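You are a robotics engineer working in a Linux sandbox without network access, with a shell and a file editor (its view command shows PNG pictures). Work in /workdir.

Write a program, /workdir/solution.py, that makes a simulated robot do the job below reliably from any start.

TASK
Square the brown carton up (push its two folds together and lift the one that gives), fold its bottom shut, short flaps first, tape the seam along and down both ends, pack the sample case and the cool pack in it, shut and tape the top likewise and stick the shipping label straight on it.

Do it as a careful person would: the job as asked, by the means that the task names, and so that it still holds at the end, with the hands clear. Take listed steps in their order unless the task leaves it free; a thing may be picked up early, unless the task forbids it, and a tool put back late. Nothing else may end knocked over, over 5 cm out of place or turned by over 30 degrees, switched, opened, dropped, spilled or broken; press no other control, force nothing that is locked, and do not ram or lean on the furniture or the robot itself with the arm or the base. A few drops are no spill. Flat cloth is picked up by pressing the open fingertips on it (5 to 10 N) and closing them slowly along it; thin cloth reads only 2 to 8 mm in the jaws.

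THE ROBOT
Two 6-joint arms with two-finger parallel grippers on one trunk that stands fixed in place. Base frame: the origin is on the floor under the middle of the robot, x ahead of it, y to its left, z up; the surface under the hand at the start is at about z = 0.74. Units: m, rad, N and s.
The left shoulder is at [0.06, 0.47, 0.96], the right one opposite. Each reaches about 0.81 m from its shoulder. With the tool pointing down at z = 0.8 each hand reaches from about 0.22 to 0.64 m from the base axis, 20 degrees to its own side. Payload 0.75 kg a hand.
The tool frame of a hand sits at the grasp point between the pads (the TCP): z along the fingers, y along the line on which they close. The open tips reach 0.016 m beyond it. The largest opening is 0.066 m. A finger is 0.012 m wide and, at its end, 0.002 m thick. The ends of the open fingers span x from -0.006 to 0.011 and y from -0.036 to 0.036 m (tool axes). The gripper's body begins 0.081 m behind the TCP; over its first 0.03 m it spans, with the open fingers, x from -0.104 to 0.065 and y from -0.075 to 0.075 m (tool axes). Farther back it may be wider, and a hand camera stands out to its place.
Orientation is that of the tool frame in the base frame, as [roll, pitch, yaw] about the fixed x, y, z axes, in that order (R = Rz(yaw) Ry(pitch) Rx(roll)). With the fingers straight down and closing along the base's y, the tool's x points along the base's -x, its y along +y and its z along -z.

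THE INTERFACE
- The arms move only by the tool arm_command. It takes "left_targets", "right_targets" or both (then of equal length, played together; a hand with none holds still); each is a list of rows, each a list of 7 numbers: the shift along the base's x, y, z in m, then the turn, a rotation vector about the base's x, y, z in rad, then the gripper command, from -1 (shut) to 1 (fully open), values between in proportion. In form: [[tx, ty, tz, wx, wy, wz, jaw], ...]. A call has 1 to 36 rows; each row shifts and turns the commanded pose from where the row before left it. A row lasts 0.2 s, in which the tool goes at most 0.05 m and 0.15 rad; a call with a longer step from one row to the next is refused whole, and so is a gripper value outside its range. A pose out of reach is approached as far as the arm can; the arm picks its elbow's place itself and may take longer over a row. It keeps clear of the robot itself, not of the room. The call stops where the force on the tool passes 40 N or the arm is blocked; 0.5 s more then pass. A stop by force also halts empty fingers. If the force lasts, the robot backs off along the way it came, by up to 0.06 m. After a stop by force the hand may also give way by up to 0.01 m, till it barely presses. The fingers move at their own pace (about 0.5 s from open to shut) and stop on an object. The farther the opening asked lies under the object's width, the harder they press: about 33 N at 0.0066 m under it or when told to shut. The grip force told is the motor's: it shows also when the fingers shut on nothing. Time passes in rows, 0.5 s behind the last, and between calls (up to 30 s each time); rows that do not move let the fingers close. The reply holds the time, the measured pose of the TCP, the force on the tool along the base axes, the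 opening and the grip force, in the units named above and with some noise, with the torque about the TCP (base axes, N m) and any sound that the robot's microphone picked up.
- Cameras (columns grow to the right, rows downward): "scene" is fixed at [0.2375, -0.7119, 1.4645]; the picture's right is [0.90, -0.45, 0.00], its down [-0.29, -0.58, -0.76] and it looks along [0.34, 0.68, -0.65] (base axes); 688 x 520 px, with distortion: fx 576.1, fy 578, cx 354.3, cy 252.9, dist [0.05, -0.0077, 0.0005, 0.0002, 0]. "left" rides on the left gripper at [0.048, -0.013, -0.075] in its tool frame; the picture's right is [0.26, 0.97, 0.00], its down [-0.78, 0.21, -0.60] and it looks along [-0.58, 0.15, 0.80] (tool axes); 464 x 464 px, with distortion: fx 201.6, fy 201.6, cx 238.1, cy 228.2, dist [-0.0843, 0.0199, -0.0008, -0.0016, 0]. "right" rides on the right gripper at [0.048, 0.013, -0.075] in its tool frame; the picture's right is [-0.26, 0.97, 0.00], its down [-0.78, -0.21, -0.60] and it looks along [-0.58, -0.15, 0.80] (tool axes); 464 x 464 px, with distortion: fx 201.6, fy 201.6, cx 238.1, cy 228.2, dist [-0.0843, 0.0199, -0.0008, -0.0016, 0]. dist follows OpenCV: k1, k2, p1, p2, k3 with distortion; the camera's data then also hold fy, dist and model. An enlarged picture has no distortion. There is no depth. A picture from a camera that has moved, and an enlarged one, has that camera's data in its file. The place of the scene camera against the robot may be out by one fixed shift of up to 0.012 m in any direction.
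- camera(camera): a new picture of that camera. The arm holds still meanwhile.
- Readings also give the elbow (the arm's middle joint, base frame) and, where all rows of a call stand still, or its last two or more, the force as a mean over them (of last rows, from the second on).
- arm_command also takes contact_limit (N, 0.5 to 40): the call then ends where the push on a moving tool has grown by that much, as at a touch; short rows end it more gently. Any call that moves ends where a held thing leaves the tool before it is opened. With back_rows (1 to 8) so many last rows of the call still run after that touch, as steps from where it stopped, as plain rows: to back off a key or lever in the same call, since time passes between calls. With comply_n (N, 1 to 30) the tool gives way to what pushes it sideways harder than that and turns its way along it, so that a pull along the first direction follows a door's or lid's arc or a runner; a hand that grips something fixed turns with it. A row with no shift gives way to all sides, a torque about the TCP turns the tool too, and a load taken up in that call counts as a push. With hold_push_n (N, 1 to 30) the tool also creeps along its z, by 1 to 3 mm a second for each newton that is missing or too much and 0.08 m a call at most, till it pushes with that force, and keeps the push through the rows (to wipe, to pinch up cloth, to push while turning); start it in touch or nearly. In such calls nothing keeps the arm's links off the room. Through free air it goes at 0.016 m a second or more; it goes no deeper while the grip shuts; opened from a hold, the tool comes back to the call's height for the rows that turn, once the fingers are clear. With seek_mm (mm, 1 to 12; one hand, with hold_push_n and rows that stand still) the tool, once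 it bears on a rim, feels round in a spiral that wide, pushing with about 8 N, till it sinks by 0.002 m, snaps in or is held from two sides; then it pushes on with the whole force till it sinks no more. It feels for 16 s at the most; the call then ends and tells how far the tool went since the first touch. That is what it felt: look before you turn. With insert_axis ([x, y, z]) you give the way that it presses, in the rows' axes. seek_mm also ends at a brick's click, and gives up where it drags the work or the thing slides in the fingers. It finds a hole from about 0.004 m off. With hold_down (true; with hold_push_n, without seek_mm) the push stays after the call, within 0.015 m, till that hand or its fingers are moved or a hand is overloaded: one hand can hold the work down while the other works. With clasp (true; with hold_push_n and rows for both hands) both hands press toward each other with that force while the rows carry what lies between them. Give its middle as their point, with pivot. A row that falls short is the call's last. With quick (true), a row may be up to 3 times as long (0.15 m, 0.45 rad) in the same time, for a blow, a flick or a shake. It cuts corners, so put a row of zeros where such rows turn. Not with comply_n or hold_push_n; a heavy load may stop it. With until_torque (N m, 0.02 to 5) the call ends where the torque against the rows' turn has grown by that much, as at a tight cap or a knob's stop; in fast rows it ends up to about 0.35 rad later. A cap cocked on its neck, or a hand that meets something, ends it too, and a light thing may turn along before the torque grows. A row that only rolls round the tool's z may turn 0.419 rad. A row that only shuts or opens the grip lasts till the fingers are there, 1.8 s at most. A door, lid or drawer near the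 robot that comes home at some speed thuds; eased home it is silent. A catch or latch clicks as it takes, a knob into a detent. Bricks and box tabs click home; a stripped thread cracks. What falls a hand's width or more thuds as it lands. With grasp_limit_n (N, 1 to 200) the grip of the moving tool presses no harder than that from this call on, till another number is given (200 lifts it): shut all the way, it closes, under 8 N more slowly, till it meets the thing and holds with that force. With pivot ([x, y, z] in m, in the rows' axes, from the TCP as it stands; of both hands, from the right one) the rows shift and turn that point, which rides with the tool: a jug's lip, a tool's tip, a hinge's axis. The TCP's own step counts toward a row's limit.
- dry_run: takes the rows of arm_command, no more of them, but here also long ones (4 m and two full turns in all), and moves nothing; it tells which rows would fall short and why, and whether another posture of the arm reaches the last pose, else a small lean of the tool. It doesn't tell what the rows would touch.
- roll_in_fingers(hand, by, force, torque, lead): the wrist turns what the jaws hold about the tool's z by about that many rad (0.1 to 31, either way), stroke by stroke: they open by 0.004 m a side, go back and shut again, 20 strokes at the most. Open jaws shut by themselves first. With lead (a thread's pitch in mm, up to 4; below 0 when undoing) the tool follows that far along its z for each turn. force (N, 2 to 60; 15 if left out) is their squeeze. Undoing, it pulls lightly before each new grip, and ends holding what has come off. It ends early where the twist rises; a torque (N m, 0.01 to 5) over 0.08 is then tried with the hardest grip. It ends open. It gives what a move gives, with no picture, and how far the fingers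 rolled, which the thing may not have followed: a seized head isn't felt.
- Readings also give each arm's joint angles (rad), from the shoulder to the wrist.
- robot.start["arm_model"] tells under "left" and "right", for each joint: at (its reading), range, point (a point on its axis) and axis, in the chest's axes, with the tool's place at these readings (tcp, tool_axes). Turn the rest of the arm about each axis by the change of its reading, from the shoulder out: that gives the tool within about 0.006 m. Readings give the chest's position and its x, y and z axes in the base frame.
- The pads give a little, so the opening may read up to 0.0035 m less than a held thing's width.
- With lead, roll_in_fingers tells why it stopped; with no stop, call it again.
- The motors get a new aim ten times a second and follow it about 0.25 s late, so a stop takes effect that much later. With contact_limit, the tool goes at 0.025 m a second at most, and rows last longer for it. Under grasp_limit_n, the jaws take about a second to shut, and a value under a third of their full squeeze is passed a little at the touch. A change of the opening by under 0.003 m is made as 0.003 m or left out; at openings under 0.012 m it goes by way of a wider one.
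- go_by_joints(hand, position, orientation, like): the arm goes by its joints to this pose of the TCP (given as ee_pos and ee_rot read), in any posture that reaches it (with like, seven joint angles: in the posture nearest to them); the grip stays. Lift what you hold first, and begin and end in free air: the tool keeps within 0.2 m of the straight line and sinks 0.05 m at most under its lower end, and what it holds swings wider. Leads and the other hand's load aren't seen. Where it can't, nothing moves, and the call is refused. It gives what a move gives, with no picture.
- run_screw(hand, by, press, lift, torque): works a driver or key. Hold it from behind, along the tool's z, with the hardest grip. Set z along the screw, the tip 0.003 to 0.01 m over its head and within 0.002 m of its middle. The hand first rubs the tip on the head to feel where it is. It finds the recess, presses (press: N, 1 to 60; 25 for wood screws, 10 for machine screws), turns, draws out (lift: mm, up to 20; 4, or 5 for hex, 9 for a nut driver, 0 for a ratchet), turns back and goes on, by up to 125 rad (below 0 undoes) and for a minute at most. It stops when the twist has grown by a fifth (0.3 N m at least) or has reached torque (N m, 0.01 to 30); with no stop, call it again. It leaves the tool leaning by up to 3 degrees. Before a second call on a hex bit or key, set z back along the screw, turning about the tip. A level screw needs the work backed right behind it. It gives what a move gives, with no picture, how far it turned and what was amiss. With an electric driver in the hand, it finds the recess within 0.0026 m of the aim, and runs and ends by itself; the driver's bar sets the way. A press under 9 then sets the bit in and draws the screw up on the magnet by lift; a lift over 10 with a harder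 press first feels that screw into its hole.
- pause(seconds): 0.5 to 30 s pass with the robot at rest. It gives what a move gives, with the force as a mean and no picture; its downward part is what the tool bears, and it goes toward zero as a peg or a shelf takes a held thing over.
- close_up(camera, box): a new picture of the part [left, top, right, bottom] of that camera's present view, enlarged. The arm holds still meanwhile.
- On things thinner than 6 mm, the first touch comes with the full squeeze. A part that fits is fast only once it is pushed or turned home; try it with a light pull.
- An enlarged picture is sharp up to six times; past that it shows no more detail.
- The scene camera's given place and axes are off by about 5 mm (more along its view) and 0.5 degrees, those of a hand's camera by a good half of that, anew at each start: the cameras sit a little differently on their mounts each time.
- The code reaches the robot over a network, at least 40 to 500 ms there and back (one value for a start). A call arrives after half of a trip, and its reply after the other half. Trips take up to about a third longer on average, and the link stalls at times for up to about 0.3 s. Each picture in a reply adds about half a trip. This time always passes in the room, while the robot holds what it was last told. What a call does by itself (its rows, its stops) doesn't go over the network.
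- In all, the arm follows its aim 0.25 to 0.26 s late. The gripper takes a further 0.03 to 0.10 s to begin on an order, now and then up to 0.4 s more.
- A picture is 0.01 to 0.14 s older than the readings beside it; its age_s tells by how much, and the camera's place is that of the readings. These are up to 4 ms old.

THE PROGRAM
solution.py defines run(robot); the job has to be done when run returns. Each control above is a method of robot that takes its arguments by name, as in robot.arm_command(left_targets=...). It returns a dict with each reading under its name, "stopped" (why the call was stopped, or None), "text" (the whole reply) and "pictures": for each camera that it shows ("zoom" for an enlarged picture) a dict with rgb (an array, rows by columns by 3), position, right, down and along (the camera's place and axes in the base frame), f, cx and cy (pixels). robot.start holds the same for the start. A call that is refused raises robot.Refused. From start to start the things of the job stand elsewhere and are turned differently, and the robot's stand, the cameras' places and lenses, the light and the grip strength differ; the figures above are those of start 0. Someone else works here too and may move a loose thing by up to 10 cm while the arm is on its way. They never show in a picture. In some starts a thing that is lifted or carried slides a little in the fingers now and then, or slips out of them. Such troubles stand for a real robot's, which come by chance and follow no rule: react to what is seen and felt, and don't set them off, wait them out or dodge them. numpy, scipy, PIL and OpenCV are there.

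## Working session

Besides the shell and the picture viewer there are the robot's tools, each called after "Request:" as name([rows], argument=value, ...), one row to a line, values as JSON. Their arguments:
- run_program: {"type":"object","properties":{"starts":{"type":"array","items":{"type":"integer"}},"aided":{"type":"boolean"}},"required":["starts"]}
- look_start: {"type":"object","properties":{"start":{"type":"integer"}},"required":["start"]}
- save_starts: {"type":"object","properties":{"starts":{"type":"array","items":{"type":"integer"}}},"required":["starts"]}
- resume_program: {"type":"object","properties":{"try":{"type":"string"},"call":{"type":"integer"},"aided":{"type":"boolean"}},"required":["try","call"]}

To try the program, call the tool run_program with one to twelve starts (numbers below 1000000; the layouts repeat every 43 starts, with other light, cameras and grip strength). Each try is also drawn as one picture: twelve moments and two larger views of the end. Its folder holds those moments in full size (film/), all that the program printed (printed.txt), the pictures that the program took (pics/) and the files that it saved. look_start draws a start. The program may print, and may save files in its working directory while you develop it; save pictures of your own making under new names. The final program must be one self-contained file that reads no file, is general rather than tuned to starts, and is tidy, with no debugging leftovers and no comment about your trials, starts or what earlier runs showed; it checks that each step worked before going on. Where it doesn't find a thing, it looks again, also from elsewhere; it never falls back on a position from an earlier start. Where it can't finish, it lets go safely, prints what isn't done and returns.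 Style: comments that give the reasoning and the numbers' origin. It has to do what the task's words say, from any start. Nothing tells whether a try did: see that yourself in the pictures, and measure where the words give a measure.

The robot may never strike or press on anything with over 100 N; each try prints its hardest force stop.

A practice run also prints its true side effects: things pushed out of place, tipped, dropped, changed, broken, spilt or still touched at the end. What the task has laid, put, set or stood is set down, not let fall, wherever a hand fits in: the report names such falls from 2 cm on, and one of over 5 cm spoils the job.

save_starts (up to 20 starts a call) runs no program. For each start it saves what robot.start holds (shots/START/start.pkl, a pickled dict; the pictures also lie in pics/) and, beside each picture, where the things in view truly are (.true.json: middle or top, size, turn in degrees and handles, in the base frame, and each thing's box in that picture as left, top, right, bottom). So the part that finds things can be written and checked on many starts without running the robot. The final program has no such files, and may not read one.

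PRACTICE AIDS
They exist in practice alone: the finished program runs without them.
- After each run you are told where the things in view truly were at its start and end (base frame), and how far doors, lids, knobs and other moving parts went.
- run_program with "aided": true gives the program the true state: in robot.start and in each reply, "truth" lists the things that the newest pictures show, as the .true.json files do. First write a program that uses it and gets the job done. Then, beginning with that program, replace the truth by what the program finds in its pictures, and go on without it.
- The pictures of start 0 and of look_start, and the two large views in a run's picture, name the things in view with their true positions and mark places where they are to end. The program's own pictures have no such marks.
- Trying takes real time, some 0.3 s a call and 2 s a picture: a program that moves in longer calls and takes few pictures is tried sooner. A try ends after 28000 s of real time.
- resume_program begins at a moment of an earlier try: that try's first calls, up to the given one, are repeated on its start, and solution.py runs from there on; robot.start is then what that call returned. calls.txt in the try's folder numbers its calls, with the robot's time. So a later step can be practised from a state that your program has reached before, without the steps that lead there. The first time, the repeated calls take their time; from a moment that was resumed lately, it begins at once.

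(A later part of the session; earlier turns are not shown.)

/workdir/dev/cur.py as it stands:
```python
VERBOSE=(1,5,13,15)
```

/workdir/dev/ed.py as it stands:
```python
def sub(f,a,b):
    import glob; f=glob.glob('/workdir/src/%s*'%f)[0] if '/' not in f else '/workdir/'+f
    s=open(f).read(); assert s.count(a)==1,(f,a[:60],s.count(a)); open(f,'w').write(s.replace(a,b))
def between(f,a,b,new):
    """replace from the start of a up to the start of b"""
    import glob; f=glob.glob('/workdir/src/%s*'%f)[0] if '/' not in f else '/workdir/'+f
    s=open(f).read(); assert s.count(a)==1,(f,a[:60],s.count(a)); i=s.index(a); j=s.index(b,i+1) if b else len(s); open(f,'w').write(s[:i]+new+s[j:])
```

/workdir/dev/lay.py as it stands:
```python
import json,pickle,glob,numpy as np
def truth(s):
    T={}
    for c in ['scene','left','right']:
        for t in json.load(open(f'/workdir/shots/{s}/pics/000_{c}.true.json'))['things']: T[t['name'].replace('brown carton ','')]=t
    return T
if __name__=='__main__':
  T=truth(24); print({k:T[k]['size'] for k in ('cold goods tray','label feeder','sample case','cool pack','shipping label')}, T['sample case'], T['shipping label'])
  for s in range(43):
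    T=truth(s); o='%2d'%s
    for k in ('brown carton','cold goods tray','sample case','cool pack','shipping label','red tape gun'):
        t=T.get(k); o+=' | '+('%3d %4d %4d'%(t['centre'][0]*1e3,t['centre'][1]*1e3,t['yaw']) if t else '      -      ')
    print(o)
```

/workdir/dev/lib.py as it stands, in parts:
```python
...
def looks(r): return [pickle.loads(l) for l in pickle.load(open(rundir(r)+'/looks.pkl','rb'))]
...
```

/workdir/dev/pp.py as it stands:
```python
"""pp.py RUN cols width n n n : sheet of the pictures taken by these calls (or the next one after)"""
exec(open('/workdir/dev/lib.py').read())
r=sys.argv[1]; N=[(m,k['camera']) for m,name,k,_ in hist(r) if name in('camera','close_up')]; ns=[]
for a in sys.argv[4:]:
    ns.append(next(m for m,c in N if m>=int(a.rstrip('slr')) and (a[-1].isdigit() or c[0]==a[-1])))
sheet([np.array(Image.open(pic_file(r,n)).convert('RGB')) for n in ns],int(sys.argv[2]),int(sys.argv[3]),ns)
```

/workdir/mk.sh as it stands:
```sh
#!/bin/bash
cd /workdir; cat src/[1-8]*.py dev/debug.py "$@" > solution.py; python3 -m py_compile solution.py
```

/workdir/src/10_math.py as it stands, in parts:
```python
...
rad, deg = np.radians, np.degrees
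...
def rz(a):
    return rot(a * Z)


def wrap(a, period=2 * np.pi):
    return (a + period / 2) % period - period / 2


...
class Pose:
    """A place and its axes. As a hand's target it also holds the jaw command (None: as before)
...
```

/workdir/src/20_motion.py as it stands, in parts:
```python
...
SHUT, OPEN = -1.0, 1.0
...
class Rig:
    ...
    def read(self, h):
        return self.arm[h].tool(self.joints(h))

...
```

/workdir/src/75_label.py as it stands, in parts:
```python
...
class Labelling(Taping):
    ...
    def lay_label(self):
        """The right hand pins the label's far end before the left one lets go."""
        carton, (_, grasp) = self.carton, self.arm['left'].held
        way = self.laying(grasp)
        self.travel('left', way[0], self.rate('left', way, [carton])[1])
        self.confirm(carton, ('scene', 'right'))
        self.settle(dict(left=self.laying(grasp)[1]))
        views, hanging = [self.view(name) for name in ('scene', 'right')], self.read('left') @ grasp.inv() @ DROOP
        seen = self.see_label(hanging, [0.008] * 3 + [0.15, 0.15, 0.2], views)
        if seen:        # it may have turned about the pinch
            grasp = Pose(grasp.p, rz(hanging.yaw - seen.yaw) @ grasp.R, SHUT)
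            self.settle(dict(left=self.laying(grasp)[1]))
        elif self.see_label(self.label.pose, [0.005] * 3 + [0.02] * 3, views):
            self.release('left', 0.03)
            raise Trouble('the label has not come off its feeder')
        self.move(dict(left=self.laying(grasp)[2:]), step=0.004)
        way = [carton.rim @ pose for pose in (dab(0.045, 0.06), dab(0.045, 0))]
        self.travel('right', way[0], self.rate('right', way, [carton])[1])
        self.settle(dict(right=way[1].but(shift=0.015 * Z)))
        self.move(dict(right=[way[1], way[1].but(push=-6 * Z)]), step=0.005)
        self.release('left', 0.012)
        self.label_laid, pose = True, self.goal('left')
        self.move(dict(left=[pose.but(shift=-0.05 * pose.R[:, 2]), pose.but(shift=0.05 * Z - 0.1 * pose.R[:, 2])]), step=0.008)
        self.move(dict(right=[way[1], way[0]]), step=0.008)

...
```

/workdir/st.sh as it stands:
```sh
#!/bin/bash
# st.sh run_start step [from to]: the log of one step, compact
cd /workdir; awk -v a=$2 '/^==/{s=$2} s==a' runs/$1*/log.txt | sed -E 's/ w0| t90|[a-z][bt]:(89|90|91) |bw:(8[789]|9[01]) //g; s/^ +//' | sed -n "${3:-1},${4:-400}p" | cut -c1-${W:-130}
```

```bash
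cd /workdir && W=200 ./st.sh 095_start1111 15 | cut -c1-200; echo; W=200 ./st.sh 095_start1108 15 | sed -n 12,30p
```

```text
== 15 stick the label on (call 723, t 1050, real 1392)
[726] saw carton slr 1.00/135 [384 -145] -3 [91 90 90 90 90] e[-1 6 0] -0.5 | 
[730] saw shipping label ls 0.91/132 [586 153] -5 e[1 8 0] -0.6
approach {'l': ((16, -75), 24)}
[731] mv |l[532 232 828] e[-1 -1 2] F[-5 0 3] w30 C[383 -225 792] y177 
[732] mv |l[535 232 825] e[2 0 -1] F[-3 0 1] w30 C[383 -225 792] y177 
[733] mv |l[533 235 821] e[0 2 -4] F[5 -1 -4] w30 C[383 -225 792] y177 
[735] saw shipping label sl 0.84/113 [586 152] -5 e[1 7 0] -0.6
[736] mv |l[541 193 816] e[1 -1 1] F[-5 1 2] w30 C[383 -225 792] y177 
[737] mv |l[540 193 816] e[1 -2 2] F[-1 0 2] w30 C[383 -225 792] y177 
[738] mv |l[540 196 814] e[0 2 -1] F[-1 0 2] w30 C[383 -225 792] y177 
[739] mv |l[540 194 820] e[0 0 6] F[-3 3 10] w1 C[383 -225 792] y177 
[740] mv |l[500 201 920] e[0 3 -4] F[6 0 -4] C[383 -225 792] y177 
[743] saw carton sr 0.99/147 [383 -144] -3 [91 90 90 90 90] e[-3 7 0] -0.4 | 
[744] mv |l[352 -83 899] e[2 1 0] F[-2 4 3] C[383 -225 792] y177 
[745] mv |l[350 -85 899] e[0 -1 0] F[-2 3 2] C[383 -225 792] y177 
[747] LABEL 0.83/90 [2 -1 4] [ 1.2 -0.6  1.5] dyaw 1.3
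[748] mv |l[349 -85 900] e[-1 -1 1] F[-2 4 2] C[383 -225 792] y177 
[749] mv |l[336 -84 861] e[-2 0 2] F[1 0 2] C[383 -225 792] y177 
[751] mv |r[425 -136 875] e[-3 -2 -1] F[1 1 2] C[383 -225 792] y177 
[752] mv |r[430 -134 876] e[2 1 0] F[-3 -4 0] C[383 -225 792] y177 
[753] mv |r[428 -133 875] e[0 1 0] F[3 1 0] C[383 -225 792] y177 
[754] mv |r[427 -134 860] e[-2 1 0] F[0 1 9] C[383 -225 792] y177 
[755] mv |l[337 -83 865] e[-1 1 6] F[-2 5 8] w11 C[384 -225 792] y177 
[756] mv |l[318 13 915] e[-1 -2 0] F[3 -3 -4] w12 C[383 -225 792] y177 
[757] mv |r[429 -132 922] e[0 2 2] F[2 1 -2] C[383 -225 792] y177 
[762] saw carton slr 0.87/179 [383 -145] -3 [92 90 90 90 90] e[-2 6 0] -0.4 | 
approach {'r': (0, 25)}
[763] mv |r[414 -136 868] e[0 -1 -5] F[1 0 2] C[383 -225 792] y177 
[764] mv |r[411 -135 871] e[-2 0 -1] F[3 0 -3] C[383 -225 792] y177 
[765] mv |r[415 -134 876] e[2 1 4] F[-1 0 -2] C[383 -225 792] y177 
[767] mv |r[335 -129 941] e[1 2 0] F[0 1 -3] C[383 -225 792] y177 
[771] saw carton slr 0.99/209 [383 -145] -3 [91 90 90 90 90] e[-2 6 0] -0.4 | 
[774] LABEL 0.73/117 [-4 0 0] [-0.1  0.  -4.2] dyaw -4.2

[797] mv |l[501 188 822] e[-1 -3 8] F[-6 4 11] w1 C[384 -217 792] y176 
[798] mv |l[460 191 922] e[-2 2 -3] F[5 -1 -5] C[384 -217 792] y176 
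[801] saw carton sr 0.89/124 [386 -143] -4 [93 90 90 90 90] e[0 -1 0] 0.2 | 
[802] mv |l[356 -82 903] e[2 1 3] F[-2 2 3] C[384 -217 792] y176 
[803] mv |l[356 -82 900] e[2 1 0] F[0 2 3] C[384 -217 792] y176 
[804] mv |l[353 -83 898] e[0 0 -2] F[2 -3 -2] C[384 -217 792] y176 
[806] LABEL 0.84/92 [4 1 2] [ 2.  -1.7  1.4] dyaw 0.9
[807] mv |l[351 -82 896] e[-3 1 -4] F[-1 1 1] C[384 -217 792] y176 
[808] mv |l[353 -81 897] e[0 2 -3] F[-1 2 2] C[384 -217 792] y176 
[809] mv |l[355 -83 902] e[1 0 2] F[-3 3 1] C[384 -217 792] y176 
[810] mv |l[342 -82 862] e[0 0 3] F[0 0 1] C[384 -217 792] y176 
[812] mv |r[432 -135 876] e[1 -1 1] F[1 0 2] C[384 -217 792] y176 
[813] mv |r[431 -135 860] e[0 -1 0] F[2 2 9] C[384 -217 792] y176 
[814] mv |l[342 -83 867] e[1 -1 8] F[-2 6 7] w11 C[384 -217 792] y176 
[815] mv |l[324 16 919] e[0 0 4] F[3 -3 -4] w12 C[384 -217 792] y176 
[816] mv |r[431 -135 921] e[0 -1 0] F[0 0 -4] C[384 -217 792] y176 
[821] saw carton slr 0.94/176 [386 -145] -4 [93 90 90 90 90] e[0 -2 0] 0.1 | 
approach {'r': (0, 25)}
[822] mv |r[416 -137 871] e[0 -2 -1] F[0 1 2] C[384 -217 792] y176 
```

```bash
cd /workdir && cat > /tmp/a.py <<'E'
exec(open('/workdir/dev/lib.py').read())
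import glob
for r in ['095_start1111','095_start1108','095_start1107','095_start1105','095_start1090','095_start1101','095_start1102']+[d.split('/')[-1] for d in glob.glob('/workdir/runs/09[23]_*')]:
    out=[]
    for l in looks(r)[-7:]:
        T=l['T']
        if 'shipping label' in T:
            t=T['shipping label']; c=T['brown carton']; 
            out.append((l['n'],t['yaw']-c['yaw']+270, t['centre'][2]))
    print(r,[(n,round((y+90)%180-90,1),z) for n,y,z in out[-4:]])
E
python3 /tmp/a.py; python3 dev/pp.py 095_start1111 3 500 746 747 761 772 773 774
```

```text
095_start1111 [(735, -1.0, 0.815), (743, -1.0, 0.925), (762, -4.0, 0.845), (771, -4.0, 0.845)]
095_start1108 [(793, 6.0, 0.815), (801, -1.0, 0.924), (821, -1.0, 0.845), (829, -1.0, 0.845)]
095_start1107 [(739, 23.0, 0.815), (745, -1.0, 0.924), (767, 1.0, 0.845), (776, 1.0, 0.845)]
095_start1105 [(737, 25.0, 0.815), (744, 0.0, 0.929), (762, -1.0, 0.845), (771, -1.0, 0.845)]
095_start1090 [(738, 3.0, 0.815), (746, 0.0, 0.932), (765, 1.0, 0.845), (774, 1.0, 0.845)]
095_start1101 [(774, -14.0, 0.815), (782, -1.0, 0.926), (803, -1.0, 0.845), (812, -1.0, 0.845)]
095_start1102 [(748, 4.0, 0.815), (756, 0.0, 0.929), (777, -1.0, 0.845), (786, -1.0, 0.845)]
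093_start1084 [(748, 5.0, 0.815), (754, -1.0, 0.924), (774, 0.0, 0.845), (783, 0.0, 0.845)]
092_start1083 [(748, 18.0, 0.815), (756, -1.0, 0.926), (775, 0.0, 0.845), (784, 0.0, 0.845)]
093_start1082 [(821, 32.0, 0.815), (829, -1.0, 0.927), (849, -3.0, 0.845), (858, -3.0, 0.845)]
093_start1105 [(210, -84.0, 0.815), (223, -83.0, 0.815), (233, -83.0, 0.815), (233, -83.0, 0.815)]
093_start1117 [(701, 3.0, 0.815), (708, -1.0, 0.927), (727, -1.0, 0.845), (736, -1.0, 0.845)]
092_start1097 [(724, -24.0, 0.815), (732, -1.0, 0.927), (754, -1.0, 0.845), (763, -1.0, 0.845)]
093_start1114 [(709, 4.0, 0.815), (715, -1.0, 0.93), (736, -1.0, 0.845), (745, -1.0, 0.845)]
092_start1098 [(730, 5.0, 0.815), (737, -1.0, 0.925), (758, 0.0, 0.845), (767, 0.0, 0.845)]
092_start1105 [(59, 84.0, 0.815), (59, 84.0, 0.815), (59, 84.0, 0.815), (59, 84.0, 0.815)]
092_start1080 [(730, 12.0, 0.815), (736, -1.0, 0.927), (756, 0.0, 0.845), (765, 0.0, 0.845)]
093_start1087 [(735, -19.0, 0.815), (743, -1.0, 0.922), (764, 0.0, 0.845), (773, 0.0, 0.845)]
093_start1090 [(845, 1.0, 0.815), (845, 1.0, 0.815), (845, 1.0, 0.815), (845, 1.0, 0.815)]
092_start1075 [(760, 20.0, 0.815), (768, 0.0, 0.932), (788, -1.0, 0.845), (795, -1.0, 0.845)]
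092_start1104 [(785, 25.0, 0.815), (792, 2.0, 0.927), (809, -1.0, 0.845), (817, -1.0, 0.845)]
092_start1112 [(690, 23.0, 0.815), (697, -2.0, 0.927), (715, 0.0, 0.845), (723, -1.0, 0.845)]
092_start1096 [(814, 14.0, 0.815), (820, -1.0, 0.925), (840, 0.0, 0.845), (847, 0.0, 0.845)]
093_start1081 [(751, 5.0, 0.815), (759, -1.0, 0.927), (781, -1.0, 0.845), (790, -1.0, 0.845)]
093_start1094 [(224, 70.0, 0.815), (239, 70.0, 0.815), (249, 70.0, 0.815), (249, 70.0, 0.815)]
```

View /workdir/pics/s.png

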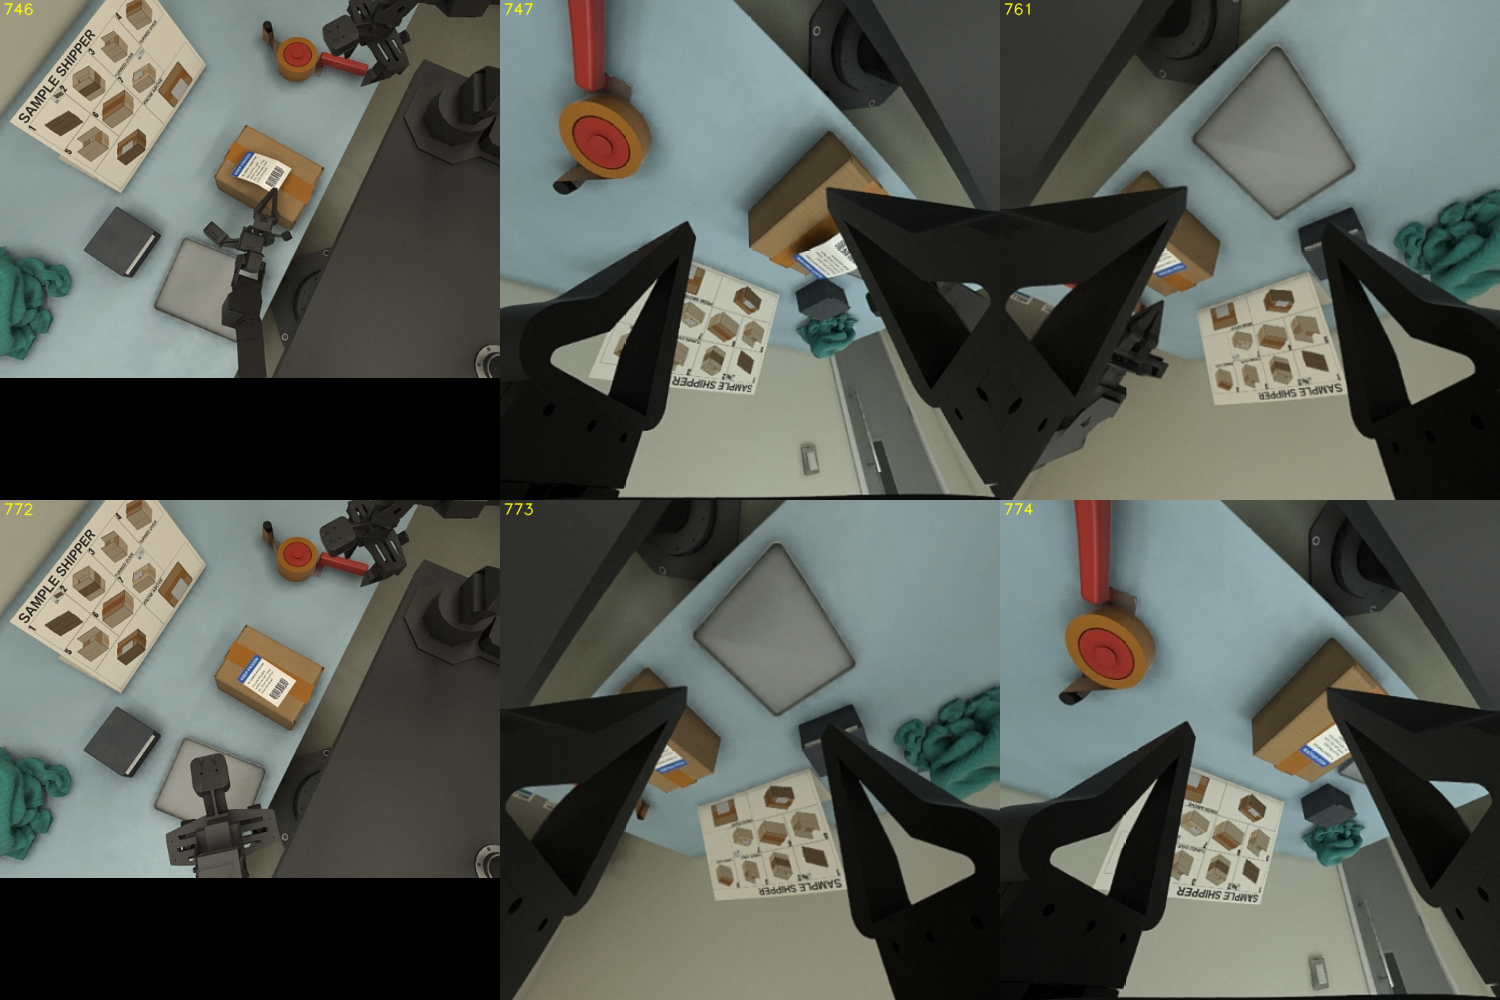

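```bash
cd /workdir && cat > /tmp/e.py <<'E'
exec(open('/workdir/dev/ed.py').read())
sub('75',"""        if seen:        # it may have turned about the pinch
            grasp = Pose(grasp.p, rz(hanging.yaw - seen.yaw) @ grasp.R, SHUT)
""","""        if seen:        # it may have turned about the pinch; 2 degrees of that may be the picture's error
            turned = wrap(seen.yaw - hanging.yaw)
            grasp = Pose(grasp.p, rz(np.clip(turned, rad(-2), rad(2)) - turned) @ grasp.R, SHUT)
""")
E
python3 /tmp/e.py; echo "VERBOSE=(1,5,12,13,15)" > dev/cur.py; ./mk.sh dev/cur.py; OMP_NUM_THREADS=1 timeout 500 python3 dev/dry.py 19 25 2>&1 | tail -8
```

```text
19: drag[ 17. -20.]0 <square t> 25/5 <turn it > arms-1 <tape the> (5) <pack the> (4) arms-1 <tape the> arms-1 <stick th>
25: drag[ 3. 40.]0 <square t> arms-1 <tape the> (5) <pack the> (4) arms-1 <tape the> arms-1 <stick th>
```

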